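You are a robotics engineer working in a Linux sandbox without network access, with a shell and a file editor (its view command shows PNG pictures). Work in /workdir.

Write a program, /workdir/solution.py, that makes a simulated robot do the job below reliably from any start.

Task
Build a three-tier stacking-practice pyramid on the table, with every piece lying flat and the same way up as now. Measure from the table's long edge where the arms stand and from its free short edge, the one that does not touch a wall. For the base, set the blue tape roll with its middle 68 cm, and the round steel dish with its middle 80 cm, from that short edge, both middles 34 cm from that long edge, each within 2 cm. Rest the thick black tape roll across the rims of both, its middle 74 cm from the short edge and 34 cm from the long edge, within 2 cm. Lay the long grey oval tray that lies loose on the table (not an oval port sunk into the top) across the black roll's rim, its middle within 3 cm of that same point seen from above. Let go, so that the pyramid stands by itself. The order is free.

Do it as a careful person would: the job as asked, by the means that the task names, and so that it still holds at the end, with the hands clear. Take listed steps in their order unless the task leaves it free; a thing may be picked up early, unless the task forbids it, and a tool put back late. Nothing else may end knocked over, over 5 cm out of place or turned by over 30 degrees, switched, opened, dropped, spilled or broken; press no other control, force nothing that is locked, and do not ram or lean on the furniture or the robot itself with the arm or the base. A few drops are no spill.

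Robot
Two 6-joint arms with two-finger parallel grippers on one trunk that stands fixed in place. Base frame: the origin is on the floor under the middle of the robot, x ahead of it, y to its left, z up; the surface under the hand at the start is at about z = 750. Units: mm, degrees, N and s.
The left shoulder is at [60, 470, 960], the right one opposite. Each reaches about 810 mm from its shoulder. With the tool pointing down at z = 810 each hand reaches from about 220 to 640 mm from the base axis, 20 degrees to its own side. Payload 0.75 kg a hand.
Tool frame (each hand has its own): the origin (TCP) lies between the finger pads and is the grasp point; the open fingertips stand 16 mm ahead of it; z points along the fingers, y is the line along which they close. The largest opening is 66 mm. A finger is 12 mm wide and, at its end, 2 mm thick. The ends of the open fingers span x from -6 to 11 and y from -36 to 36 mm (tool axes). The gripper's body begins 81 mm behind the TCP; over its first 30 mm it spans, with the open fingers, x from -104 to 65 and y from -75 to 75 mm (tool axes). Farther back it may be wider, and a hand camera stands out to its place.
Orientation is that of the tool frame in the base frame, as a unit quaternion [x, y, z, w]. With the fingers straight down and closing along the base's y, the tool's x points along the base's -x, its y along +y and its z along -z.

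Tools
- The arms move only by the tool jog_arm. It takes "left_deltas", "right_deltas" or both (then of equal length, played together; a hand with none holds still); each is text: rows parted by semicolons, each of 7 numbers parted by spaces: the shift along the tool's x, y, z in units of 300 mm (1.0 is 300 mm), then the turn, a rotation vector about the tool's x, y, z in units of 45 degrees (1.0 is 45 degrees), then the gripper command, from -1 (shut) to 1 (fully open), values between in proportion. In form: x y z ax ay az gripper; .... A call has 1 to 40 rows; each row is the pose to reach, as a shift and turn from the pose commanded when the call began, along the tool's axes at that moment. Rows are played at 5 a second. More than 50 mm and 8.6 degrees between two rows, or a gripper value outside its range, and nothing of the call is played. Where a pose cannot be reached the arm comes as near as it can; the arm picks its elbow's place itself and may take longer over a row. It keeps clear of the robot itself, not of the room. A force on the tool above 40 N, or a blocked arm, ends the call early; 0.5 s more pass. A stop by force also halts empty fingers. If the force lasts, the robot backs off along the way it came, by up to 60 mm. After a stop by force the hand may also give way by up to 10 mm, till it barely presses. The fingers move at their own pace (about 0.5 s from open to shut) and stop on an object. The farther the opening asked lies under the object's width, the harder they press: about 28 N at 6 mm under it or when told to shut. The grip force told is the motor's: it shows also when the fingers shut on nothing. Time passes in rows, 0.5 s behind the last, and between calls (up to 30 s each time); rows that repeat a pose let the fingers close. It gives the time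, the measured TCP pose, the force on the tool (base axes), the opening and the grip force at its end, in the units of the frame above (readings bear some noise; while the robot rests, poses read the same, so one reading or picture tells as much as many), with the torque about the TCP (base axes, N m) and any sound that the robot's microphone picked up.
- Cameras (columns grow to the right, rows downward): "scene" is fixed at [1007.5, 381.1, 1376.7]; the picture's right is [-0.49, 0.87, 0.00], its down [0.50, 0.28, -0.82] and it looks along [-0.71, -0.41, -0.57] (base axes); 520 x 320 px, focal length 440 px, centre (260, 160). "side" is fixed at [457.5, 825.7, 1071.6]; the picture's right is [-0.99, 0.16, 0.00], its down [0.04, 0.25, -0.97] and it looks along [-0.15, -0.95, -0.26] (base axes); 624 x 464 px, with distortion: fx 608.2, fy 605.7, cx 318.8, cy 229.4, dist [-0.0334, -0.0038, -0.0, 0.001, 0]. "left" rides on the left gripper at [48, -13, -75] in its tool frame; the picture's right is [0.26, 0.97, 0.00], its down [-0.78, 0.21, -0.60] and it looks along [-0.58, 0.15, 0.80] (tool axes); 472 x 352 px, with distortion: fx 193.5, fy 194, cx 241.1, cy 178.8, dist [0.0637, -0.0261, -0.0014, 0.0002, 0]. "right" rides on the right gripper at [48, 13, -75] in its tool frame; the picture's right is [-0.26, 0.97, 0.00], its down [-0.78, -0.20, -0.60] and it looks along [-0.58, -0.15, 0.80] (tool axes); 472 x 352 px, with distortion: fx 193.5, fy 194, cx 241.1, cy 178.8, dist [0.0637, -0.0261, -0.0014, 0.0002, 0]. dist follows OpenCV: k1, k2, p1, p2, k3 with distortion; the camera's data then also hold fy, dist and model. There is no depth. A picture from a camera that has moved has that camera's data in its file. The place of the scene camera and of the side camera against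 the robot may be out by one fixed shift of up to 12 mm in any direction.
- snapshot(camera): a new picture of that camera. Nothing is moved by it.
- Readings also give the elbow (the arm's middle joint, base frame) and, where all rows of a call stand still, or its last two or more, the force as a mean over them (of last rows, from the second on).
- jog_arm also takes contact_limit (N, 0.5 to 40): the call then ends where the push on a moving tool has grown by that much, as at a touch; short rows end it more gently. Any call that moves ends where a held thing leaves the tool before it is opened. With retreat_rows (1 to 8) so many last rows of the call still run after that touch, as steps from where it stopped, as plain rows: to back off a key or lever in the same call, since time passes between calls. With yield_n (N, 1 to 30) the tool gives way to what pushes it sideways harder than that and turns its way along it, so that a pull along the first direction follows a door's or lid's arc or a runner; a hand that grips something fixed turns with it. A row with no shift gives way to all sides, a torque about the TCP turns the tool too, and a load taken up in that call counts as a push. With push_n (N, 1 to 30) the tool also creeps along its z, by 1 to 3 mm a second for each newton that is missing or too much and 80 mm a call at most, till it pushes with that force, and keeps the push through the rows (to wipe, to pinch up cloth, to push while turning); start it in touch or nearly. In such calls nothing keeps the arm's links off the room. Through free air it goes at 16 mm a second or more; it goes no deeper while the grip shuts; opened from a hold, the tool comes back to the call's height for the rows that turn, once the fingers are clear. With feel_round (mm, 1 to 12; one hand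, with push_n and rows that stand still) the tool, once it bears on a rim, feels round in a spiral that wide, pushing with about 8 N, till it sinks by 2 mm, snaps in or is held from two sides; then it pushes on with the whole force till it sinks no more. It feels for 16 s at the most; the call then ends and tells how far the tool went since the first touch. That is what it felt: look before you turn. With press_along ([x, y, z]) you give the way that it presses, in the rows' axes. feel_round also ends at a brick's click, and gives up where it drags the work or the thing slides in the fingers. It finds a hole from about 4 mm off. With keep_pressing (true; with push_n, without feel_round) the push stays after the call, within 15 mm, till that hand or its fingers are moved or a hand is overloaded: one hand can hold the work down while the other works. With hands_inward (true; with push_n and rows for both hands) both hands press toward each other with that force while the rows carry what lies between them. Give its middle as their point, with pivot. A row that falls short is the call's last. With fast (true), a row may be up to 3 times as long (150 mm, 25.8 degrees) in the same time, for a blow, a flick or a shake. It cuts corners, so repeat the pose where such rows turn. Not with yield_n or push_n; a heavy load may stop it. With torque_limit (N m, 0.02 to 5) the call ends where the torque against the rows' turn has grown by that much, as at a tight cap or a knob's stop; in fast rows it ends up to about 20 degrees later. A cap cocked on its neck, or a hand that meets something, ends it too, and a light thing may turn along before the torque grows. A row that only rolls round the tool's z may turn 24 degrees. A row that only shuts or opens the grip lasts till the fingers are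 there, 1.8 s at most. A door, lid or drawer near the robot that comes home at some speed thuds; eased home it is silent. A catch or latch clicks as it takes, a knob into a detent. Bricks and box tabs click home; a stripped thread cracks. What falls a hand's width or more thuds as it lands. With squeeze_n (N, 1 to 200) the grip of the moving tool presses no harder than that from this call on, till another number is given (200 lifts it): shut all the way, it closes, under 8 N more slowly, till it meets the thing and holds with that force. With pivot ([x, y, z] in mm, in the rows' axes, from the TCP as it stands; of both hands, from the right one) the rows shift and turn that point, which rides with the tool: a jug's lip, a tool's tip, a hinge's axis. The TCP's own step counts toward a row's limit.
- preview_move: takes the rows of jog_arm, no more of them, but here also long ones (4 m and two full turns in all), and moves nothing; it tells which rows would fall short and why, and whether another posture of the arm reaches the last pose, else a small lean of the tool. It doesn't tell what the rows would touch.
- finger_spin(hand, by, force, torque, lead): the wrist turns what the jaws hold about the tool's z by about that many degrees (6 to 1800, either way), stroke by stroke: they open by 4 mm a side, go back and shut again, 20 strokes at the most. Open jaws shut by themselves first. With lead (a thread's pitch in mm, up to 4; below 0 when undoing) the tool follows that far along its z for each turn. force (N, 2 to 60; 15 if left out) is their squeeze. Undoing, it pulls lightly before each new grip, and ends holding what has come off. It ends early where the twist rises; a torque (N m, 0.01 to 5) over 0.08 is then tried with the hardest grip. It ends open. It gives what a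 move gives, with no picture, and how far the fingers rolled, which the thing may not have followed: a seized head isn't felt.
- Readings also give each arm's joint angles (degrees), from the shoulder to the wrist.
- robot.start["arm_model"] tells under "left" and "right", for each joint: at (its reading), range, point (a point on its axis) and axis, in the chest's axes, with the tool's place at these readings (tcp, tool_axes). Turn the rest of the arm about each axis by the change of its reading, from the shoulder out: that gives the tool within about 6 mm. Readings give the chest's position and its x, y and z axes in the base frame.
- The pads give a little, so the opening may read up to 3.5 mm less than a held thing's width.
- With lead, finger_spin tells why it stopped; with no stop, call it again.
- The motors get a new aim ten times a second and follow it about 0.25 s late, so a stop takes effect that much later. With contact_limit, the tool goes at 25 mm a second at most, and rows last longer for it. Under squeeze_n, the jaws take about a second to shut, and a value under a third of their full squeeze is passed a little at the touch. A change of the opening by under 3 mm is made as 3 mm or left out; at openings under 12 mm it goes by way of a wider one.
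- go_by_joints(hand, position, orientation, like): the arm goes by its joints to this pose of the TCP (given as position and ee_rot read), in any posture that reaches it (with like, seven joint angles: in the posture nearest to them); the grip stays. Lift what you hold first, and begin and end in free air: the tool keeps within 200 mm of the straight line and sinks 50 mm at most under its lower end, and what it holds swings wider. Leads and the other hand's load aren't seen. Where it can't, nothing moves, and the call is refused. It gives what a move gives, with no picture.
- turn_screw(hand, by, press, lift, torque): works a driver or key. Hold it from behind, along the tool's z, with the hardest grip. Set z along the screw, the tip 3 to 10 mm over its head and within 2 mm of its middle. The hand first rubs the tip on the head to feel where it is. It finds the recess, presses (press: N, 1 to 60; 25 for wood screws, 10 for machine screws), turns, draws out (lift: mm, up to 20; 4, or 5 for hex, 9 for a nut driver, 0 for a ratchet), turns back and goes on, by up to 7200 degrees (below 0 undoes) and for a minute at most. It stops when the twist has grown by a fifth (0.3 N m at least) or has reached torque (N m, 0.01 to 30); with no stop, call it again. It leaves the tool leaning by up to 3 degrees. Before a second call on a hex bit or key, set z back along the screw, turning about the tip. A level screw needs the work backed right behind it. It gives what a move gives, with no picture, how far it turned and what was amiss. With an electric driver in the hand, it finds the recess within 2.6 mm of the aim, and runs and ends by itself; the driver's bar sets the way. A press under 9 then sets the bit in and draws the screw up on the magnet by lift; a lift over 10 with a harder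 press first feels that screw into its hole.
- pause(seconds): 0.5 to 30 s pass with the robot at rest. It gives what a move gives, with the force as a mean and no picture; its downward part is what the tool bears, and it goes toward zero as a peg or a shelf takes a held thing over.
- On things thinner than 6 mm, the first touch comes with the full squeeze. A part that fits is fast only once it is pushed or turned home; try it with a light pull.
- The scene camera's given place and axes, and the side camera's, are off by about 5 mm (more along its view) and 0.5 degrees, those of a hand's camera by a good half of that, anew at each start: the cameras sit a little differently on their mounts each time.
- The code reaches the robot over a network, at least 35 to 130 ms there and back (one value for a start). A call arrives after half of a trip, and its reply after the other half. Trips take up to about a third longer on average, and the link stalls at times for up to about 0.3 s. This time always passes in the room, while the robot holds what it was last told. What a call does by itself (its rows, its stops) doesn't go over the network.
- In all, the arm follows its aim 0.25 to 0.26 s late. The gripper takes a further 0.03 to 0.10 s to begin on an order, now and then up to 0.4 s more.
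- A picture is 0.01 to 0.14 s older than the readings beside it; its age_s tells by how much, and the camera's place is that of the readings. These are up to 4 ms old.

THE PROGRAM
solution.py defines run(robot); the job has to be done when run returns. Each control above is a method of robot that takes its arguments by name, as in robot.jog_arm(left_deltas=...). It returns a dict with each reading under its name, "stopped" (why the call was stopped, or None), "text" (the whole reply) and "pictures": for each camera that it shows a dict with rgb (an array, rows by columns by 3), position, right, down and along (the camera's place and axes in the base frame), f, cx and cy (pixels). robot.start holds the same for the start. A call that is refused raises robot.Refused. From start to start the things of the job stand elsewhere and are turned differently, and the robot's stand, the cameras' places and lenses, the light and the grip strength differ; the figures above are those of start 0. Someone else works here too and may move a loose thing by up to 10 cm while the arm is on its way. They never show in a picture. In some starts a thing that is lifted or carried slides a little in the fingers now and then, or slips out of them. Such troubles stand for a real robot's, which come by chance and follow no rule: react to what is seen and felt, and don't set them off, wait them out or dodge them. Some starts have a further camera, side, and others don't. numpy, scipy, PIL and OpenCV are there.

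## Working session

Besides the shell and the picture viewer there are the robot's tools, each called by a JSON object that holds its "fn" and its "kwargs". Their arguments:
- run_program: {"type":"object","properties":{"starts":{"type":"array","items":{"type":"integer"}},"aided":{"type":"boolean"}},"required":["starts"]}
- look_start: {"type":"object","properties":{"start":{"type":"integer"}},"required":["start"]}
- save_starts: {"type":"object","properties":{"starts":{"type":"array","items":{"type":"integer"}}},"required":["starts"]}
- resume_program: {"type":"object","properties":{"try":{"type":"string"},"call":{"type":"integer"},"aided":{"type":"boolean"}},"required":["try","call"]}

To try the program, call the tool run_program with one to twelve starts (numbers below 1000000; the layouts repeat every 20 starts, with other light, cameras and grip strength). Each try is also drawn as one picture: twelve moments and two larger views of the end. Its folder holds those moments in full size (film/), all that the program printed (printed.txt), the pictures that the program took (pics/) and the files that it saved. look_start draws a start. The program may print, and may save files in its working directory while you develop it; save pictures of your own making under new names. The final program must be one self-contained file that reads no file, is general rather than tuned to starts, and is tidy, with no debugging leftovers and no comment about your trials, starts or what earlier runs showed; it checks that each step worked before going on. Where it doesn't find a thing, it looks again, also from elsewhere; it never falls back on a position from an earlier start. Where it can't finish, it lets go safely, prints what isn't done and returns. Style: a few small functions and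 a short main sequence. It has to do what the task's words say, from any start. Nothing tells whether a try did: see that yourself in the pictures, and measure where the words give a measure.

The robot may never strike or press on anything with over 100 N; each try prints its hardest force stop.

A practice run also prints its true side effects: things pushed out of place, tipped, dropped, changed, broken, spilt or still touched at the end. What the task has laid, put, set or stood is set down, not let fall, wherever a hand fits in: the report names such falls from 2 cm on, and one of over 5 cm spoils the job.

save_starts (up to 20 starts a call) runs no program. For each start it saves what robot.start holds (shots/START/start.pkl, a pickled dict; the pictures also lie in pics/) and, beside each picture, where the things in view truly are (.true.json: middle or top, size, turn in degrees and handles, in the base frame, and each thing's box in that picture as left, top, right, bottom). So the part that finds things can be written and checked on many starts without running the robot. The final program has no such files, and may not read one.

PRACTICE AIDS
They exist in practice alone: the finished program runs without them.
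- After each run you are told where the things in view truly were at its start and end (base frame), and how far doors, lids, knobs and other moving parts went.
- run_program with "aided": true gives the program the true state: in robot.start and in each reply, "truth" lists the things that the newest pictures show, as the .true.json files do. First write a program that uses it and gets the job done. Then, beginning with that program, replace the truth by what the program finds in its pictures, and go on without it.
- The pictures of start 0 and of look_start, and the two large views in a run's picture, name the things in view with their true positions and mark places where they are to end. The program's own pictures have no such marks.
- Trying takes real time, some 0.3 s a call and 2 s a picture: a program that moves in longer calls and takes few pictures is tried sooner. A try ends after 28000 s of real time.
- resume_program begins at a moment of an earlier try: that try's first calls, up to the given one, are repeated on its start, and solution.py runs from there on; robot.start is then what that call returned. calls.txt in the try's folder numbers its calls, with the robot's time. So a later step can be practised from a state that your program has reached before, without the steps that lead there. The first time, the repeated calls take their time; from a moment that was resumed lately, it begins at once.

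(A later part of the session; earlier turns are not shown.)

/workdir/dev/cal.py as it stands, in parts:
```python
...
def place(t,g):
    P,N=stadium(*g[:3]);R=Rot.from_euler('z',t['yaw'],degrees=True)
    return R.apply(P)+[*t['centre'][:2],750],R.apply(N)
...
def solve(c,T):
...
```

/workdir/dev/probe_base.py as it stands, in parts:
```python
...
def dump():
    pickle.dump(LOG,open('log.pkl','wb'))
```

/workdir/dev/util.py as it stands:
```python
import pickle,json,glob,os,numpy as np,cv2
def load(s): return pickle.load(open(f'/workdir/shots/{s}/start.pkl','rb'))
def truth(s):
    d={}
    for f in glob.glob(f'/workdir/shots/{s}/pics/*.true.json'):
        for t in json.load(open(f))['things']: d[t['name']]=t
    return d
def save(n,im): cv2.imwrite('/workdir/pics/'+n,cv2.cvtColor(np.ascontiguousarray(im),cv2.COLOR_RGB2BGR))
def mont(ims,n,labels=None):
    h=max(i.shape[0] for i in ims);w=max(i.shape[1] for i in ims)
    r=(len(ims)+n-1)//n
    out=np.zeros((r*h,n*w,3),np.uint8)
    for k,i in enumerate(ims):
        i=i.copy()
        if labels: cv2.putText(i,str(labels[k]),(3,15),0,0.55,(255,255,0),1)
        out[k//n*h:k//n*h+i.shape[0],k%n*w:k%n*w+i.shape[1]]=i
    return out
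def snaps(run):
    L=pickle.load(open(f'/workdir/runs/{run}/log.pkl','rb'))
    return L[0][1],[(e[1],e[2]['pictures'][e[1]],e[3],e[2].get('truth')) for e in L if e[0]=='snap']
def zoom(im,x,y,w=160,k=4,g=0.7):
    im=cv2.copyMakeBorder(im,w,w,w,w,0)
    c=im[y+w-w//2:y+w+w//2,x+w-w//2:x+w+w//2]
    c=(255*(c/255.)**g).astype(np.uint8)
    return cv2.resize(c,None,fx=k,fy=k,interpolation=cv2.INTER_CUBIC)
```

View /workdir/pics/a.png

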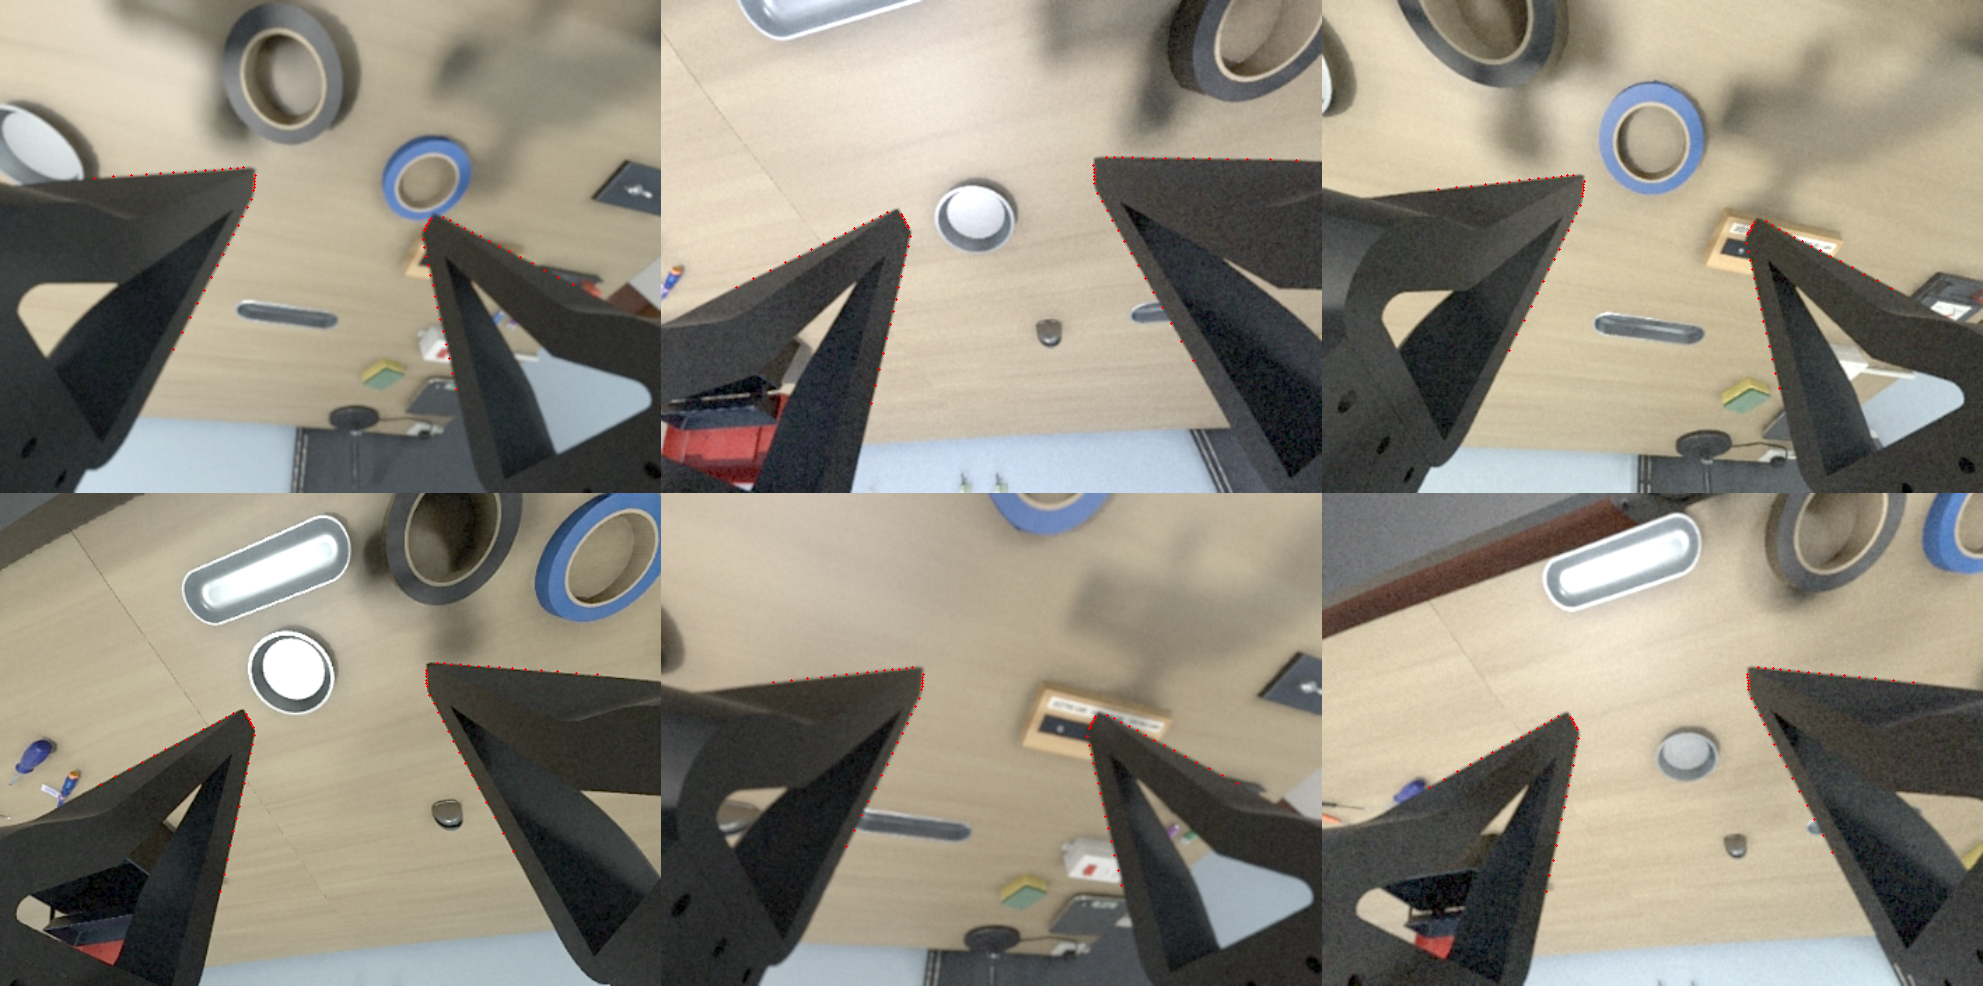

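```bash
cd /workdir/dev; cat > p1_vision.py <<'E'
"""Build a three-tier pyramid from two tape rolls, a steel dish and an oval tray.

Every picture adds outlines of the pieces and of the table's edges to one least-squares
estimate, which holds their places and also the errors of the arms' readings.
Poses are 4 x 4 matrices in the base frame; lengths are in mm.
"""
from collections import namedtuple
from itertools import product

import cv2
import numpy as np
from scipy.spatial.transform import Rotation

TABLE_Z = 750.0
PLINTH = np.array([[-250.0, -610.0, 770.0], [170.0, 610.0, 833.0]])  # the box that carries the arms

# Seen from above, a piece is the set of points within `radius` of a line of length 2 * `half`.
# It is pinched by its wall, which lies `wall` from that line and leans out by `flare` degrees,
# with the fingertips `depth` below the rim. Its goal is given from the long and the short edge.
Piece = namedtuple("Piece", "name radius half height core wall flare depth opening goal level")
BLUE = Piece("blue tape roll", 55.7, 0, 25.5, 39.4, 47, 0, 19, 52, (340, 680), 0)
DISH = Piece("steel dish", 52.5, 0, 23.5, None, 47, 14, 15, 32, (340, 800), 0)
BLACK = Piece("black tape roll", 57.3, 0, 48, 39.4, 48, 0, 30, 52, (340, 740), 25)
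TRAY = Piece("oval tray", 27.4, 67.5, 22.5, None, 25.5, 4, 13, 28, (340, 740), 73)
PIECES = (BLUE, DISH, BLACK, TRAY)


# ---------------------------------------------------------------- geometry

def pose_of(position=(0, 0, 0), axes=np.eye(3)):
    pose = np.eye(4)
    pose[:3, :3], pose[:3, 3] = axes, position
    return pose


def turn(axis, degrees):
    return pose_of(axes=Rotation.from_euler(axis, degrees, degrees=True).as_matrix())


def carry(pose, points):
    return points @ pose[:3, :3].T + pose[:3, 3]


def difference(start, end):
    """The shift and the rotation vector (degrees) from one pose to another, in the first one's axes."""
    step = np.linalg.inv(start) @ end
    return step[:3, 3], Rotation.from_matrix(step[:3, :3]).as_rotvec(degrees=True)


def heading(pose):
    """The turn about the vertical that a pose holds."""
    return np.degrees(np.arctan2(pose[1, 0] - pose[0, 1], pose[0, 0] + pose[1, 1]))


def tilt(pose):
    return np.degrees(np.arccos(np.clip(pose[2, 2], -1, 1)))


def hinges(axes, points):
    """Screws that turn by one degree about lines."""
    return np.radians(np.hstack([axes, np.cross(points, axes)]))


def freedoms(pose, turns, shifts):
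    """Six screws that turn about and shift along the axes of a pose by the given amounts."""
    axes = pose[:3, :3].T
    screws = np.vstack([hinges(axes, pose[:3, 3]), np.hstack([0 * axes, axes])])
    return screws * np.r_[np.ones(3) * turns, np.ones(3) * shifts][:, None]


def chain(screws, amounts):
    """The motion made by a chain of screws, and the screws as that motion leaves them."""
    spin, slide = screws[:, :3] * amounts[:, None], screws[:, 3:] * amounts[:, None]
    angle = np.maximum(np.linalg.norm(spin, axis=1, keepdims=True), 1e-4)
    across = np.cross(spin, slide)
    steps = np.tile(np.eye(4), (len(screws), 1, 1))
    steps[:, :3, :3] = Rotation.from_rotvec(spin).as_matrix()
    steps[:, :3, 3] = (slide + across * (1 - np.cos(angle)) / angle ** 2
                       + np.cross(spin, across) * (angle - np.sin(angle)) / angle ** 3)
    for i in range(1, len(steps)):
        steps[i] = steps[i - 1] @ steps[i]
    spin, slide = np.einsum("nij,nkj->kni", steps[:, :3, :3], screws.reshape(-1, 2, 3))
    return steps[-1], np.hstack([spin, slide + np.cross(steps[:, :3, 3], spin)])


def oval(radius, half, z, step=5.0):
    """Points and outward normals round an oval with straight sides, or round a circle."""
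    arc = np.linspace(-np.pi / 2, np.pi / 2, round(np.pi * radius / step), endpoint=False)
    side = np.arange(half, -half, -step)
    angle = np.r_[arc, np.full(len(side), np.pi / 2)]
    normals = np.c_[np.cos(angle), np.sin(angle), 0 * angle]
    points = radius * normals + np.outer(np.r_[np.full(len(arc), half), side], [1, 0, 0])
    return np.vstack([points, -points]) + [0, 0, z], np.vstack([normals, -normals])


def hull_points(piece, grow=0.0, step=12.0):
    return np.vstack([oval(piece.radius + grow, piece.half, z, step)[0] for z in (0, piece.height)])


def beside(piece, pose, points):
    """How far points lie outside a piece's footprint."""
    local = carry(np.linalg.inv(pose), points)
    return np.hypot(np.maximum(abs(local[..., 0]) - piece.half, 0), local[..., 1]) - piece.radius


def finger_points(opening):
    """Corners of both fingers at several heights, as an array [finger, point, xyz] in the tool frame."""
    z = np.linspace(16, -68, 13)
    low, high = np.interp(z, [-68, 16], [-30, -1.5]), np.interp(z, [-68, 16], [36, 9.5])
    inner, outer = 0 * z, np.interp(z, [-68, -35, 16], [25, 24, 2.5])
    finger = np.vstack([np.c_[x, y + opening / 2, z] for x in (low, high) for y in (inner, outer)])
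    return np.array([finger, finger * [1, -1, 1]])


# ---------------------------------------------------------------- outlines in pictures

# A cue is a filter across an outline: (picture layer, offset outward, weight).
RIM = (("warm", 1, 1), ("warm", -1, -1))
CORE = (("light", 0, 0.5), ("light", 2, -0.25), ("light", -2, -0.25), ("warm", 0, 0.3), ("warm", 2, -0.3))
SILHOUETTE = (("grey", 1, 1), ("grey", -1, -1))
BRINK = (("foreign", 1, 1), ("foreign", -1, -1))

Outline = namedtuple("Outline", "points normals tangents cue")
Marks = namedtuple("Marks", "points pixels normals noise")


def level_outline(points, normals, cue):
    return Outline(points, normals, np.cross([0, 0, 1], normals), cue)


def piece_outlines(piece):
    outlines = [level_outline(*oval(piece.radius, piece.half, piece.height), RIM)]
    if piece.core:
        outlines.append(level_outline(*oval(piece.core, 0, piece.height + 0.5), CORE))
    return outlines


def table_outlines(short, long):
    """The short and the long edge, from their common corner on."""
    x, y = np.arange(10.0, short, 10), -np.arange(10.0, long, 10)
    return [level_outline(np.outer(x, [1, 0, 0]), np.outer(0 * x + 1, [0, 1, 0]), BRINK),
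            level_outline(np.outer(y, [0, 1, 0]), np.outer(0 * y + 1, [-1, 0, 0]), BRINK)]


def finger_outlines(opening):
    """The edges of the fingers that a hand camera sees against the background."""
    edges = (((-1, 0, 16), (-19.1, 4.8, -35), (-1, 0, 0), 14), ((8.5, 2.5, 16), (17, 19.7, -25), (1, 0, 0), 14),
             ((0, 0, 16), (7, 0, 16), (0, 0, 1), 6))
    outlines = []
    for (start, end, normal, count), mirror in product(edges, ([1, 1, 1], [1, -1, 1])):
        points = (np.linspace(start, end, count + 1)[1:] + [0, opening / 2, 0]) * mirror
        outlines.append(Outline(points, np.tile(normal, (count, 1)), np.gradient(points, axis=0) / 4, SILHOUETTE))
    return outlines


class View:
    """A picture with its camera, its colour layers and the mask of what is hidden in it."""

    def __init__(self, picture):
        axes = np.transpose([picture[name] for name in ("right", "down", "along")])
        self.pose = pose_of(picture["position"], Rotation.from_matrix(axes).as_matrix())
        self.focal = np.array([picture["f"], picture.get("fy", picture["f"])])
        self.centre = np.array([picture["cx"], picture["cy"]])
        self.distortion = picture.get("dist", np.zeros(5))
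        red, green, blue = cv2.split(cv2.GaussianBlur(np.float32(picture["rgb"]), (0, 0), 0.8) + 8)
        self.layers = {"warm": np.log(red / blue), "rosy": np.log(red * blue / green ** 2),
                       "light": np.log(red + green + blue), "clear": np.ones_like(red)}

    def table_colour(self):
        x, y = np.meshgrid(np.arange(280, 700, 10), np.arange(-400, 500, 10))
        pixels = self.project(np.dstack([x, y, 0 * x + TABLE_Z]))
        clear = self.sample("clear", pixels) > 0.99
        return {name: np.median(self.sample(name, pixels)[clear]) for name in ("warm", "rosy", "light")}

    def refer_to(self, table_colour):
        """Express all colours relative to the bare table's."""
        for name, value in table_colour.items():
            self.layers[name] -= value
        self.layers["grey"] = np.exp(self.layers["light"])
        self.layers["foreign"] = np.hypot(self.layers["warm"], self.layers["rosy"])

    def project(self, points):
        local = (points - self.pose[:3, 3]) @ self.pose[:3, :3]
        depth = np.maximum(local[..., 2], 0.55 * np.hypot(local[..., 0], local[..., 1]) + 1e-3)
        x, y = local[..., 0] / depth, local[..., 1] / depth
        k1, k2, p1, p2, k3 = self.distortion
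        r2 = x * x + y * y
        scale = 1 + r2 * (k1 + r2 * (k2 + r2 * k3))
        return np.stack([x * scale + 2 * p1 * x * y + p2 * (r2 + 2 * x * x),
                         y * scale + 2 * p2 * x * y + p1 * (r2 + 2 * y * y)], -1) * self.focal + self.centre

    def sample(self, layer, pixels):
        grid = np.float32(pixels).reshape(len(pixels), -1, 2)
        return cv2.remap(self.layers[layer], grid, None, cv2.INTER_LINEAR).reshape(pixels.shape[:-1])

    def hiding(self, solids, margin=3):
        """A copy of this view in which the given convex solids are masked."""
        clear = self.layers["clear"].copy()
        for points in solids:
            ahead = (points - self.pose[:3, 3]) @ self.pose[:3, 2] > 1
            if ahead.any():
                hull = cv2.convexHull(np.int32(np.round(self.project(points[ahead]))))
                cv2.fillConvexPoly(clear, hull, 0)
                cv2.polylines(clear, [hull], True, 0, 2 * margin)
        view = copy(self)
        view.layers = {**self.layers, "clear": clear}
        return view

    def misfit(self, pose, marks):
        """Distances of an outline from its marks, in units of their noise, and their change per screw."""
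        points = carry(pose, marks.points)
        nudged = points + np.vstack([np.zeros(3), 0.1 * np.eye(3)])[:, None]
        distance = ((self.project(nudged) - marks.pixels) * marks.normals).sum(-1) / marks.noise
        slope = (distance[1:] - distance[0]).T / 0.1
        return distance[0], np.hstack([np.cross(points, slope), slope])

    def trace(self, outlines, pose, reach):
        """Seek an outline within `reach` of its expected place. Gives the marks and the count in sight."""
        found, in_sight = [], 0
        for points, normals, tangents, cue in outlines:
            pixels, outward, onward = (self.project(carry(pose, points + step)) for step in (0, normals, tangents))
            across = (onward - pixels)[:, ::-1] * [1, -1]
            across /= np.linalg.norm(across, axis=1, keepdims=True) + 1e-9
            zoom = ((outward - pixels) * across).sum(1, keepdims=True)
            across *= np.sign(zoom)
            unit = across * np.maximum(1, 1.1 * abs(zoom))
            steps = np.linspace(-reach, reach, 8 * int(reach) + 1)
            line = pixels[:, None] + steps[:, None] * unit[:, None]
            response = sum(weight * self.sample(layer, line + offset * unit[:, None])
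                           for layer, offset, weight in cue)
            clear = np.minimum(*(self.sample("clear", line + side * unit[:, None]) for side in (-2, 2))) > 0.99
            best = np.argmax(response * clear * (1 - 0.4 * (steps / reach) ** 2), axis=1)
            rows, inner = np.arange(len(best)), np.clip(best, 1, len(steps) - 2)
            good = (response[rows, best] > 0.06) & clear[rows, inner - 1] & clear[rows, inner + 1] & (best == inner)
            in_sight += clear[:, len(steps) // 2].sum()
            found.append((points[good], line[rows, best][good], across[good], np.hypot(0.4, 0.5 * zoom[good, 0])))
        return Marks(*(np.concatenate(part) for part in zip(*found))), in_sight

    def fit(self, outlines, pose, turns, shifts, reaches=(5, 4, 3, 2, 2)):
        """Move outlines onto the picture. Gives the pose, the marks that fit, and their share of those in sight."""
        screws, amounts, start = freedoms(pose, turns, shifts), np.zeros(6), pose
        for reach in reaches:
            marks, in_sight = self.trace(outlines, pose, reach)
            if len(marks.points) < 8:
                return pose, marks, 0.0
            for _ in range(3):
                distance, slope = self.misfit(pose, marks)
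                slope = slope @ screws.T
                weighted = slope.T * 0.3 / (1 + (distance / reach) ** 2)
                amounts -= np.linalg.solve(weighted @ slope + np.eye(6), weighted @ distance + amounts)
                pose = chain(screws, amounts)[0] @ start
        good = abs(self.misfit(pose, marks)[0]) < 2
        return pose, Marks(*(part[good] for part in marks)), good.sum() / max(in_sight, 1)

    def search(self, outlines, plane, extent, headings, count=3, cell=2.5):
        """The poses in a plane, within `extent` of its origin, at which outlines match the picture best."""
        layer = outlines[0].cue[0][0]
        points = np.vstack([outline.points for outline in outlines])
        normals = np.vstack([outline.normals * (-1 if outline.cue is CORE else 1) for outline in outlines])
        size = int(np.hypot(points[:, 0], points[:, 1]).max() / cell) + 1
        span = np.int32(np.ones(2) * extent / cell)
        x, y = np.meshgrid(*(cell * np.arange(-n - size, n + size + 1) for n in span))
        pixels = self.project(carry(plane, np.dstack([x, y, 0 * x + points[0, 2]])))
        clear = cv2.erode(np.float32(self.sample("clear", pixels) > 0.99), np.ones((5, 5)))
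        slope = np.dstack(np.gradient(cv2.GaussianBlur(self.sample(layer, pixels), (0, 0), 1.0), cell)[::-1])
        slope *= clear[..., None] / np.sqrt((slope ** 2).sum(2, keepdims=True) + 0.015 ** 2)
        scores = []
        for angle in headings:
            columns, rows = np.int32(np.round(carry(turn("z", angle), points)[:, :2] / cell)).T + size
            stencil = np.zeros((2 * size + 1, 2 * size + 1, 3), np.float32)
            np.add.at(stencil, (rows, columns), carry(turn("z", angle), normals) + [0, 0, 1])
            in_sight = cv2.matchTemplate(clear, stencil[..., 2], cv2.TM_CCORR)
            scores.append(cv2.matchTemplate(np.float32(slope), stencil[..., :2], cv2.TM_CCORR)
                          / (0.6 * in_sight + 0.4 * len(points)))
        score, angle, poses = np.max(scores, 0), np.argmax(scores, 0), []
        while len(poses) < count and score.max() > 0.15:
            row, column = np.unravel_index(score.argmax(), score.shape)
            shift = pose_of([*(cell * ([column, row] - span)), 0])
            poses.append(plane @ shift @ turn("z", headings[angle[row, column]]))
            cv2.circle(score, (int(column), int(row)), int(25 / cell), 0, -1)
        return poses
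E
sed -i 's/^from itertools import product/from copy import copy\nfrom itertools import product/' p1_vision.py
cat > t_det.py <<'E'
from util import *
from p1_vision import *
import time,sys
np.set_printoptions(suppress=True,precision=2,linewidth=220)
NAME={BLUE:'masking tape',BLACK:'duct tape',DISH:'steel parts dish',TRAY:'left cable port cover'}
def items():
    for s in range(20):
        S=load(s)
        for c in S['pictures']: yield f's{s}',c,S['pictures'][c],S,truth(s),True
    for run in('003_start0','003_start7','003_start15'):
        S,sn=snaps(run);T={t['name']:t for t in S['truth']}
        for c in('left','right'): yield run,c,S['pictures'][c],S,T,True
        for i,(h,p,rd,tr) in enumerate(sn[1:]): yield f'{run}_{i}',h,p,rd,T,False
def feats(v,pc,pose):
    def med(r,z,layer):
        px=v.project(carry(pose,oval(r,pc.half,z)[0]));ok=v.sample('clear',px)>.99
        return np.median(v.sample(layer,px)[ok]) if ok.sum()>2 else np.nan
    h=pc.height;R=pc.radius
    return [med(R-7,h,'warm'),med(R-7,h,'light'),med(R-7,h,'rosy'),med(R*.75 if pc.half else 39.4,h,'warm'),med(R*.3,h-10,'warm'),med(R*.3,h-10,'light'),med(R+8,h,'warm')]
if __name__=='__main__':
  rows=[];ref={};t0=time.time()
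  for tag,c,p,rd,T,first in items():
    v=View(p)
    if c in('left','right'):
        tool=pose_of(rd[c+'_position'],Rotation.from_quat(rd[c+'_ee_rot']).as_matrix())
        v=v.hiding(carry(tool,finger_points(66)),8)
    if first: ref[c]=v.table_colour()
    v.refer_to(ref[c])
    for pc in PIECES:
        t=T[NAME[pc]];o=piece_outlines(pc)
        for k,ps in enumerate(v.search(o,pose_of([480,0,750]),(330,520),np.arange(0,180,6) if pc.half else [0])):
            pose,m,q=v.fit(o,ps,(5,5,5 if pc.half else 0),(10,10,15))
            d=np.linalg.norm(pose[:2,3]-t['centre'][:2]);dist=np.linalg.norm(v.pose[:3,3]-pose[:3,3])
            dt=np.linalg.norm(v.pose[:3,3]-t['centre'])
            u,w=(pose[:3,3]+[0,0,12]-v.pose[:3,3]),t['centre']-v.pose[:3,3];ang=np.degrees(np.arccos(u@w/dist/dt*dist/np.linalg.norm(u)))
            true=ang<(8 if c in('left','right') else 2.5) and d<90
            n=sum(len(a.points) for a in o)
            rows.append((tag,c,pc.name,k,true,q,len(m.points)/n,d,dist,pose[2,3]-750,tilt(pose),*feats(v,pc,pose),pose,ref[c]['warm']))
  pickle.dump(rows,open('det.pkl','wb'));print(time.time()-t0)
E
python3 t_det.py; cat > t_det2.py <<'E'
from util import *
rows=pickle.load(open('det.pkl','rb'))
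np.set_printoptions(suppress=True,precision=2,linewidth=220)
for n in sorted({r[2] for r in rows}):
    print(n,'   q  seen  d  dist  dz  tilt | Wface Lface rosy Wcore Wmid Lmid Wout')
    tr=np.array([r[5:18] for r in rows if r[2]==n and r[4] and r[5]>.55 and r[6]>.3],float)
    print(len(tr),sum(1 for r in rows if r[2]==n and r[4] and r[3]==0));print(np.nanpercentile(tr,[0,5,50,95,100],axis=0))
    fa=sorted([r for r in rows if r[2]==n and not r[4] and r[6]>.3],key=lambda r:-r[5])
    print(len([r for r in fa if r[5]>.55]))
    for r in fa[:6]: print('  ',r[0],r[1],np.array(r[5:18]),r[18][:2,3].round())
print(np.percentile([r[19] for r in rows],[0,50,100]))
E
python3 t_det2.py
```

```text
93.13130736351013
black tape roll    q  seen  d  dist  dz  tilt | Wface Lface rosy Wcore Wmid Lmid Wout
118 39
[[   0.64    0.32    0.19  194.51  -28.34    0.28   -0.45   -1.48    0.06   -0.18   -0.15   -2.08   -0.33]
 [   0.76    0.42    3.93  233.6   -17.44    0.51   -0.38   -1.16    0.07   -0.14   -0.13   -1.67   -0.15]
 [   0.99    0.81   11.06  432.89   -3.15    2.53   -0.33   -0.8     0.1    -0.06    0.05   -0.71   -0.03]
 [   1.      1.     26.66 1064.16    7.88    6.59   -0.28   -0.28    0.12   -0.02    0.16   -0.11    0.03]
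 [   1.03    1.     36.49 1413.96   16.12    8.68   -0.25   -0.18    0.13    0.      0.24    0.09    0.06]]
180
   003_start0_15 left [  1.01   0.66 189.55 438.31 -17.41   6.17  -1.02  -0.15   0.29  -0.27  -0.11  -0.04  -0.07] [394. 270.]
   s1 left [  1.     1.   165.62 366.67 -26.92   2.76  -1.08  -0.16   0.27  -0.17  -0.05  -0.07  -0.04] [373. 106.]
   s3 left [  1.     1.   152.57 360.73 -28.35   5.68  -1.11  -0.14   0.26  -0.11  -0.01  -0.1   -0.01] [367. 256.]
   s4 left [  1.     1.   276.68 393.44 -26.55   1.38  -1.16  -0.29   0.27  -0.16  -0.01  -0.41  -0.04] [308. 230.]
   s6 left [  1.     1.   192.58 344.27 -27.05   2.12  -1.15  -0.22   0.25  -0.13  -0.    -0.18  -0.03] [378. 271.]
   s8 left [  1.     1.   187.29 426.17 -24.22   3.04  -1.13  -0.23   0.26  -0.26  -0.02  -0.23  -0.02] [442. 123.]
blue tape roll    q  seen  d  dist  dz  tilt | Wface Lface rosy Wcore Wmid Lmid Wout
123 106
[[   0.68    0.34    1.58  186.18  -22.06    0.08   -1.41   -0.9     0.13   -1.16   -0.98   -1.24   -0.58]
 [   0.72    0.42    4.55  219.67  -11.73    1.1    -1.26   -0.62    0.18   -0.67   -0.42   -0.84   -0.2 ]
 [   0.86    0.82   13.42  467.05    0.84    3.62   -1.1    -0.37    0.24   -0.37   -0.01   -0.37   -0.04]
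 [   1.      1.     45.81 1144.6    12.6    12.53   -0.86   -0.05    0.29   -0.15    0.07    0.03    0.03]
 [   1.      1.     52.22 1517.33   16.47   17.48   -0.72    0.      0.29   -0.07    0.1     0.17    0.06]]
214
   s9 right [  1.01   0.58 256.72 373.1   30.52   3.86  -0.33  -0.97   0.1   -0.05   0.06  -0.56   0.03] [319.  73.]
   s4 right [  1.01   0.76 288.36 355.82  14.64   1.39  -0.36  -1.08   0.1   -0.08  -0.03  -1.24  -0.03] [298. -60.]
   s1 right [  1.     0.68 171.16 350.21  24.44   1.37  -0.36  -1.14   0.09  -0.11  -0.03  -1.82  -0.04] [296. -41.]
   s1 left [  1.     0.48 172.46 330.02  28.49   1.66  -0.38  -1.04   0.11  -0.11   0.06  -0.89  -0.09] [296. -43.]
   s4 scene [   1.      1.    274.73 1039.      6.74    5.02   -0.29   -0.98    0.09   -0.14    0.06   -1.54   -0.03] [285. -47.]
   s8 right [  1.     0.88 195.74 316.42  17.49   0.84  -0.35  -0.85   0.09  -0.06   0.04  -1.09  -0.01] [325. -31.]
oval tray    q  seen  d  dist  dz  tilt | Wface Lface rosy Wcore Wmid Lmid Wout
184 88
[[   0.57    0.31    1.37  191.72  -57.33    0.17   -0.51   -0.85    0.06   -0.51   -0.55   -0.74   -0.26]
 [   0.64    0.37    4.16  276.39  -37.8     0.59   -0.49   -0.58    0.06   -0.49   -0.48   -0.37   -0.15]
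 [   0.93    0.82   15.48  437.51   -1.24    4.31   -0.46   -0.23    0.07   -0.45   -0.41    0.14   -0.07]
 [   1.      1.     42.29 1161.14   18.14   16.3    -0.37   -0.02    0.09   -0.37   -0.34    0.84    0.03]
 [   1.      1.     78.36 1356.43   39.05   23.1    -0.26    0.15    0.11   -0.25   -0.13    0.95    0.32]]
277
   003_start0_9 left [  1.03   0.44 610.18 424.31  10.3    5.13  -0.33  -0.33   0.1   -0.33  -0.4   -0.7   -0.02] [672. 171.]
   s0 left [  1.     1.   608.08 556.11  -3.51   1.19  -0.38  -0.61   0.09  -0.38  -0.41  -0.48  -0.03] [691. 147.]
   s0 left [  1.     1.   608.28 556.93  -4.11   1.22  -0.39  -0.62   0.09  -0.39  -0.4   -0.48  -0.03] [692. 147.]
   s0 left [  1.     1.   610.06 558.66  -5.21   1.09  -0.38  -0.62   0.09  -0.38  -0.41  -0.48  -0.03] [693. 148.]
   s1 left [  1.     1.   561.64 502.99   9.96   5.19  -0.39  -0.45   0.09  -0.39  -0.45  -0.47  -0.02] [669. 176.]
   s1 left [  1.     1.   564.5  506.69   7.77   5.54  -0.39  -0.46   0.09  -0.39  -0.44  -0.48  -0.02] [671. 177.]
steel dish    q  seen  d  dist  dz  tilt | Wface Lface rosy Wcore Wmid Lmid Wout
123 99
[[   0.69    0.3     1.6   169.6   -14.43    0.27   -0.48   -0.8     0.04   -0.5    -0.39   -0.57   -0.13]
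 [   0.88    0.49    5.6   200.04   -5.55    0.65   -0.44   -0.62    0.06   -0.44   -0.37   -0.15   -0.07]
 [   1.      1.     20.53  450.78   10.8     2.51   -0.38   -0.39    0.07   -0.38   -0.34    0.18   -0.01]
 [   1.      1.     34.77 1034.86   26.58    9.43   -0.33    0.02    0.09   -0.35   -0.3     0.78    0.03]
 [   1.      1.     42.89 1292.24   42.5    16.09   -0.31    0.61    0.1    -0.31   -0.28    0.98    0.06]]
289
   s0 right [  1.     0.52 332.87 397.17  21.53   9.68  -0.36  -1.1    0.1   -0.23   0.06  -0.6    0.02] [332. 101.]
   s0 left [  1.     0.82 486.4  391.41  16.09   4.72  -1.23  -0.26   0.23  -0.92   0.03  -0.23  -0.01] [377. 278.]
   s1 scene [  1.     1.   337.32 902.15  22.7   13.64  -1.09  -0.37   0.25  -0.58   0.03  -0.29  -0.05] [401.  99.]
   s1 right [  1.     0.65 210.26 333.15  41.05   5.23  -0.36  -1.14   0.08  -0.2   -0.03  -1.79  -0.04] [296. -45.]
   s1 left [  1.     1.   344.47 320.04  19.69   3.78  -1.08  -0.16   0.27  -0.64  -0.05  -0.07  -0.04] [367. 106.]
   s2 scene [   1.      1.    426.33 1107.06   15.67   16.47   -0.87   -0.37    0.24   -0.59   -0.     -0.35   -0.12] [298. 232.]
[0.15 0.25 0.45]
```

```bash
cd /workdir/dev; cat > t_det2.py <<'E'
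from util import *
rows=pickle.load(open('det.pkl','rb'))
np.set_printoptions(suppress=True,precision=2,linewidth=220)
def gate(r):
    Wf,Lf,ro,Wc,Wm,Lm,Wo=r[11:18];n=r[2]
    if n.startswith('blue'): return Wf<-.62
    if n.startswith('black'): return -.6<Wf<-.17 and Wc-Wf>.12
    return -.62<Wf<-.2 and Wm<-.18 and Lm>-.8
for n in sorted({r[2] for r in rows}):
    print(n,'   q  seen  d  dist  dz  tilt | Wface Lface rosy Wcore Wmid Lmid Wout')
    fa=sorted([r for r in rows if r[2]==n and not r[4] and r[6]>.3 and gate(r) and r[5]>.5],key=lambda r:-r[5])
    seen=set()
    for r in fa:
        if (r[0],r[1]) in seen: continue
        seen.add((r[0],r[1]))
        if r[18][0,3]>600 and r[1] in('left','right') and n.startswith('oval'): continue
        print('  ',r[0],r[1],np.array(r[5:18]),r[18][:2,3].round())
    for cam in('scene','side'):
        print(' missed',cam,[s for s in range(20) if not any(r[0]==f's{s}' and r[1]==cam and r[2]==n and r[4] and gate(r) and r[5]>.6 and r[6]>.35 for r in rows)])
E
python3 t_det2.py
```

```text
black tape roll    q  seen  d  dist  dz  tilt | Wface Lface rosy Wcore Wmid Lmid Wout
   003_start15_11 left [  1.     0.32  56.96 326.48 -12.44   4.23  -0.33  -0.56   0.11  -0.02    nan    nan  -0.01] [217.  52.]
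   003_start15_13 left [  1.     0.43 101.56 547.23  -8.85   8.18  -0.26  -0.47   0.09  -0.05   0.07  -0.68  -0.02] [228. 110.]
   003_start15_12 left [  0.99   0.99  42.7  399.11 -24.34   4.87  -0.29  -0.56   0.1   -0.07   0.13  -0.69  -0.02] [232.  46.]
 missed scene []
 missed side [2]
blue tape roll    q  seen  d  dist  dz  tilt | Wface Lface rosy Wcore Wmid Lmid Wout
   003_start15_8 left [  0.93   0.31  37.85 206.3   14.36   7.27  -1.27  -0.44   0.18  -0.04    nan    nan   0.01] [349. 190.]
 missed scene []
 missed side []
oval tray    q  seen  d  dist  dz  tilt | Wface Lface rosy Wcore Wmid Lmid Wout
   s3 side [  1.     1.   510.82 974.89   1.84   2.97  -0.5   -0.51   0.11  -0.49  -0.49  -0.39  -0.01] [722.  68.]
   s4 side [   1.      1.    586.77 1157.55    1.06    2.25   -0.5    -0.67    0.12   -0.5    -0.5    -0.48   -0.04] [714.  78.]
   s8 side [  1.     1.   438.04 987.35   8.26   6.84  -0.5   -0.4    0.09  -0.5   -0.41  -0.45   0.01] [717.  53.]
   s10 side [   0.98    0.98  593.68 1239.32   10.11    2.34   -0.5    -0.51    0.09   -0.5    -0.23   -0.5    -0.01] [795. 103.]
   003_start15_12 left [  0.9    0.9  106.19 577.68 -29.7   12.85  -0.44  -0.26   0.08  -0.44  -0.51  -0.11  -0.06] [ 208. -179.]
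   s13 scene [  0.85   0.85 605.23 997.82  -5.75   7.77  -0.2    0.06   0.05  -0.2   -0.32  -0.37   0.06] [507. 394.]
   s5 side [   0.83    0.83  176.2  1167.32    3.48    5.7    -0.46   -0.6     0.1    -0.46   -0.24   -0.59   -0.24] [ 213. -370.]
   003_start0_11 left [  0.83   0.33 694.8  216.35  -4.5    2.62  -0.28   0.1    0.06  -0.28  -0.24   0.     0.33] [512. 388.]
   s9 side [  0.79   0.7  658.33 708.02  -5.76   9.08  -0.27  -0.17   0.05  -0.27  -0.19  -0.07   0.19] [457. 398.]
   003_start15_19 left [  0.75   0.59 650.33 440.78 -24.92  10.67  -0.24   0.13   0.06  -0.24  -0.21   0.25   0.16] [390. 372.]
   003_start0_30 right [  0.7    0.48  57.65 185.98   7.66   5.9   -0.5   -0.37   0.07  -0.5   -0.43  -0.14  -0.08] [ 222. -303.]
   s3 scene [   0.65    0.65   54.03 1136.15    3.38    7.4    -0.4    -0.93    0.06   -0.39   -0.44   -0.6     0.04] [225. -76.]
   003_start7_31 right [  0.64   0.52  51.3  285.17   8.92  10.48  -0.43  -0.52   0.06  -0.42  -0.41  -0.25  -0.07] [ 313. -139.]
   003_start15_31 right [  0.63   0.53  45.55 295.76   0.33   5.56  -0.45  -0.36   0.07  -0.45  -0.44  -0.15  -0.12] [ 262. -222.]
   003_start7_3 left [  0.62   0.45 274.33 640.56  13.3    7.97  -0.48   0.11   0.09  -0.48  -0.49   0.11  -0.  ] [ 257. -459.]
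   003_start0_31 right [  0.61   0.47  48.76 279.4   15.72   3.99  -0.47  -0.66   0.06  -0.47  -0.43  -0.33  -0.07] [ 232. -198.]
   003_start15_7 left [  0.6    0.33 309.36 192.53  11.61   0.87  -0.33  -0.53   0.09  -0.33  -0.33  -0.57  -0.13] [167.  26.]
   003_start0_15 left [  0.57   0.57 796.89 459.22 -13.96   0.92  -0.45  -0.77   0.08  -0.45  -0.42  -0.72  -0.04] [340. 543.]
   003_start0_16 left [  0.56   0.39 780.75 379.61  -1.23   0.96  -0.44  -0.68   0.1   -0.44  -0.44  -0.69  -0.05] [353. 525.]
   003_start0_19 left [  0.52   0.52 798.81 370.96  -1.67   0.19  -0.44  -0.75   0.1   -0.44  -0.39  -0.4   -0.04] [349. 543.]
 missed scene []
 missed side [18]
steel dish    q  seen  d  dist  dz  tilt | Wface Lface rosy Wcore Wmid Lmid Wout
   003_start0_10 left [  1.     0.68 456.24 390.03   6.28  12.1   -0.3   -0.06   0.1   -0.36  -0.34  -0.07  -0.08] [668. 217.]
   003_start0_22 right [  1.     0.55 434.   642.8  -10.12  17.52  -0.37  -0.83   0.06  -0.42  -0.44  -0.73  -0.07] [728. 158.]
   003_start15_8 left [  1.     1.    49.18 350.5    1.9    7.39  -0.37  -0.45   0.07  -0.4   -0.34  -0.06  -0.02] [ 376. -141.]
   003_start15_11 left [  1.     1.    71.36 447.46 -17.95   4.55  -0.35  -0.27   0.07  -0.41  -0.34   0.07  -0.02] [342. -98.]
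   003_start15_13 left [  1.     1.   101.9  636.89 -22.15   7.05  -0.31  -0.18   0.08  -0.38  -0.35   0.23  -0.07] [362. -21.]
   003_start15_10 left [  0.98   0.65 379.88 517.28  -2.99   5.31  -0.28  -0.29   0.08  -0.33  -0.34  -0.71  -0.05] [720. 115.]
   s3 left [  0.97   0.59 385.17 475.79   1.3   19.57  -0.32  -0.42   0.09  -0.39  -0.41  -0.6   -0.02] [679. 164.]
   003_start15_9 left [  0.96   0.74 381.2  527.5    2.23   5.4   -0.29  -0.34   0.09  -0.34  -0.36  -0.78  -0.03] [716. 123.]
   003_start0_12 left [  0.95   0.95 248.8  714.12  14.55  26.26  -0.41  -0.43   0.09  -0.48  -0.52  -0.37  -0.16] [ 242. -273.]
   003_start0_21 right [  0.94   0.44 338.81 648.29  -1.27  15.03  -0.37  -0.58   0.07  -0.41  -0.4   -0.59  -0.03] [698.  60.]
   003_start15_5 left [  0.92   0.5  448.16 403.74   2.57   9.91  -0.42  -0.48   0.09  -0.42  -0.42  -0.5    0.05] [760. 174.]
   003_start7_5 left [  0.91   0.44 467.92 444.87  -5.8   14.16  -0.28  -0.29   0.09  -0.37  -0.37  -0.54  -0.08] [794. 208.]
   003_start0_23 right [  0.89   0.38 341.25 492.19  -3.54  13.48  -0.42  -0.53   0.06  -0.45  -0.44  -0.59   0.02] [710.  54.]
   003_start0_3 left [  0.89   0.48 376.16 480.78  -9.94  15.93  -0.42  -0.39   0.08  -0.45  -0.46  -0.71   0.01] [709. 100.]
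   003_start15_3 left [  0.88   0.53 365.65 503.38  -5.24   8.68  -0.31  -0.27   0.09  -0.35  -0.35  -0.78   0.03] [741.  52.]
   003_start0_7 left [  0.86   0.86 340.42 395.17  22.85  12.91  -0.34  -0.27   0.08  -0.36  -0.25   0.02  -0.14] [601. 120.]
   s7 left [  0.83   0.83 467.32 559.96  10.73  13.13  -0.32  -0.36   0.09  -0.35  -0.37  -0.62  -0.1 ] [784. 214.]
   003_start0_6 left [  0.83   0.83 356.14 449.33   6.22  12.28  -0.32  -0.3    0.08  -0.35  -0.28  -0.11  -0.13] [645. 117.]
   003_start7 left [  0.83   0.83 467.32 559.96  10.73  13.13  -0.32  -0.36   0.09  -0.35  -0.37  -0.62  -0.1 ] [784. 214.]
   003_start0_4 left [  0.8    0.56 433.01 388.08  -0.64  17.87  -0.39  -0.51   0.1   -0.42  -0.45  -0.58  -0.04] [685. 183.]
   s9 left [  0.8    0.8  477.69 522.69   2.08  14.34  -0.34  -0.41   0.08  -0.38  -0.41  -0.65  -0.11] [734. 175.]
   s17 left [  0.8    0.8  505.04 550.26   3.82  13.18  -0.36  -0.63   0.1   -0.41  -0.44  -0.68  -0.1 ] [747. 139.]
   003_start0_0 left [  0.8    0.8  434.16 583.55  -0.71  18.8   -0.38  -0.54   0.08  -0.41  -0.43  -0.55  -0.14] [680. 187.]
   003_start7_6 left [  0.8    0.8  524.48 636.08   0.89   9.23  -0.3   -0.5    0.09  -0.34  -0.18  -0.2   -0.14] [788. 279.]
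   003_start7_10 left [  0.8    0.8  439.77 416.85   6.46  10.69  -0.32  -0.35   0.08  -0.35  -0.26  -0.11  -0.08] [768. 192.]
   003_start7_24 right [  0.79   0.79 444.98 534.61   5.16   9.87  -0.28  -0.64   0.07  -0.33  -0.28  -0.42  -0.1 ] [789. 184.]
   003_start15_6 left [  0.79   0.79 381.71 632.48   7.21   3.33  -0.31  -0.31   0.09  -0.34  -0.34  -0.77  -0.09] [779.  -0.]
   003_start15_7 left [  0.79   0.79 385.79 633.44   8.51   4.43  -0.3   -0.39   0.08  -0.33  -0.33  -0.75  -0.07] [784.  -5.]
   003_start15_24 right [  0.79   0.79 364.63 433.45  -0.54  19.51  -0.39  -0.76   0.07  -0.43  -0.44  -0.54  -0.12] [655. 164.]
   003_start15_25 right [  0.79   0.79 341.17 385.87   6.38  18.68  -0.42  -0.79   0.06  -0.44  -0.44  -0.6   -0.12] [647. 139.]
   s2 left [  0.77   0.77 410.34 495.12   6.13  13.33  -0.32  -0.51   0.09  -0.36  -0.41  -0.7   -0.08] [751. 223.]
   003_start7_9 left [  0.77   0.77 438.85 438.93  19.47  13.76  -0.37  -0.39   0.09  -0.4   -0.38  -0.36  -0.11] [763. 194.]
   003_start15_0 left [  0.77   0.77 433.62 633.83   4.46  10.78  -0.35  -0.58   0.08  -0.38  -0.39  -0.55  -0.1 ] [754. 159.]
   003_start0_25 right [  0.76   0.76 382.57 408.09   7.4   19.86  -0.39  -0.76   0.08  -0.43  -0.42  -0.68  -0.14] [698. 116.]
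   003_start7_14 left [  0.76   0.76 556.7  635.71   5.54  14.91  -0.35  -0.4    0.1   -0.4   -0.41  -0.53  -0.08] [786. 316.]
   003_start7_25 right [  0.76   0.76 427.14 490.82   5.84  10.53  -0.3   -0.61   0.07  -0.35  -0.23  -0.37  -0.11] [772. 174.]
   s6 left [  0.74   0.74 304.16 507.36   8.21  11.22  -0.36  -0.52   0.09  -0.39  -0.43  -0.63  -0.07] [715. 177.]
   s13 left [  0.74   0.74 425.48 577.56  -1.4   16.16  -0.4   -0.56   0.09  -0.42  -0.44  -0.5   -0.11] [718. 166.]
   s16 left [  0.74   0.74 380.82 556.31   5.73  10.48  -0.35  -0.4    0.08  -0.4   -0.41  -0.63  -0.04] [736. 191.]
   003_start0_24 right [  0.74   0.74 384.01 434.69  10.83  20.11  -0.41  -0.84   0.08  -0.43  -0.43  -0.72  -0.13] [693. 121.]
   s19 left [  0.73   0.73 381.12 514.04  16.1   19.    -0.4   -0.51   0.07  -0.43  -0.46  -0.49  -0.1 ] [662. 171.]
   003_start15_1 left [  0.73   0.73 367.23 679.16   7.32   7.08  -0.35  -0.35   0.08  -0.39  -0.4   -0.67  -0.07] [748.  41.]
   003_start15_33 right [   0.71    0.71  670.35 1000.22    6.46    7.92   -0.21   -0.13    0.04   -0.24   -0.26   -0.05   -0.06] [634. 524.]
   s2 side [   0.7     0.7   625.16 1634.83    5.28    7.54   -0.39   -0.31    0.07   -0.45   -0.44   -0.09   -0.21] [234. 425.]
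   003_start15_22 right [  0.69   0.3  462.5  575.18   1.3    8.02  -0.36  -1.01   0.09  -0.39  -0.21   0.28   0.17] [367. 351.]
   s11 scene [  0.68   0.68 168.15 979.79   7.4   16.41  -0.33  -0.19   0.08  -0.38  -0.39   0.01   0.02] [ 244. -299.]
   s16 scene [  0.68   0.68 234.07 998.4   -6.54  15.36  -0.39  -0.63   0.07  -0.42  -0.45  -0.47  -0.13] [ 221. -113.]
   s0 scene [   0.67    0.67  234.95 1137.92   10.3    15.12   -0.37   -0.29    0.09   -0.41   -0.42    0.07   -0.02] [ 244. -195.]
   s0 left [  0.67   0.67 366.72 544.68   2.83  15.53  -0.34  -0.21   0.08  -0.39  -0.43  -0.52  -0.1 ] [681. 108.]
   s4 side [   0.67    0.67  469.8  1198.23   -7.11   20.37   -0.47   -0.59    0.11   -0.51   -0.51   -0.51   -0.16] [718. 123.]
   s10 scene [   0.67    0.67  125.78 1060.32    4.87    8.9    -0.3    -0.68    0.08   -0.36   -0.37   -0.15   -0.07] [269. -71.]
   003_start0 left [  0.67   0.67 366.72 544.68   2.83  15.53  -0.34  -0.21   0.08  -0.39  -0.43  -0.52  -0.1 ] [681. 108.]
   s1 left [  0.65   0.65 468.87 496.66   7.45  11.95  -0.38  -0.24   0.07  -0.41  -0.44  -0.59  -0.06] [665. 134.]
   s9 scene [   0.65    0.65  169.39 1022.8    13.17   19.75   -0.33   -0.11    0.07   -0.38   -0.39    0.03   -0.01] [ 261. -266.]
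   s17 scene [   0.65    0.42  799.14 1149.89    2.92    6.84   -0.3    -1.13    0.1    -0.33   -0.33   -0.4    -0.04] [622. 524.]
   003_start0_1 left [  0.64   0.64 362.97 627.97  -0.25  15.78  -0.35  -0.29   0.08  -0.41  -0.41  -0.58  -0.1 ] [682. 103.]
   003_start0_30 right [  0.62   0.53 410.77 633.69   1.23   4.71  -0.48  -0.49   0.17  -0.56  -0.32  -0.59  -0.3 ] [474. 213.]
   s8 left [  0.62   0.32 127.01 481.29   1.49   9.67  -0.39   0.07   0.08  -0.43  -0.44   0.15  -0.06] [ 361. -192.]
   s5 scene [  0.61   0.61 162.57 975.27   7.03  18.48  -0.36  -0.2    0.07  -0.4   -0.38   0.04  -0.05] [ 297. -243.]
   003_start15_23 right [  0.61   0.61 656.35 735.77  -0.53   7.93  -0.22  -0.13   0.06  -0.25  -0.26  -0.06  -0.03] [646. 505.]
   s6 scene [   0.58    0.58  301.51 1023.15    4.37   14.27   -0.38   -0.44    0.08   -0.43   -0.4    -0.11   -0.16] [ 233. -106.]
   003_start7_12 left [  0.56   0.56 298.08 582.23   5.23   1.28  -0.47   0.     0.1   -0.49  -0.5    0.02  -0.24] [ 251. -283.]
   003_start7_3 left [  0.54   0.3  235.56 446.96  -4.05  12.56  -0.45   0.05   0.07  -0.46  -0.46   0.2   -0.04] [ 297. -210.]
   003_start0_9 left [  0.54   0.32 710.97 471.96   0.88   6.8   -0.23   0.08   0.07  -0.26  -0.25  -0.04   0.01] [680. 484.]
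   s4 scene [   0.54    0.33  778.93 1104.91    1.88    4.42   -0.25    0.09    0.06   -0.25   -0.25    0.29    0.02] [764. 476.]
 missed scene []
 missed side []
```

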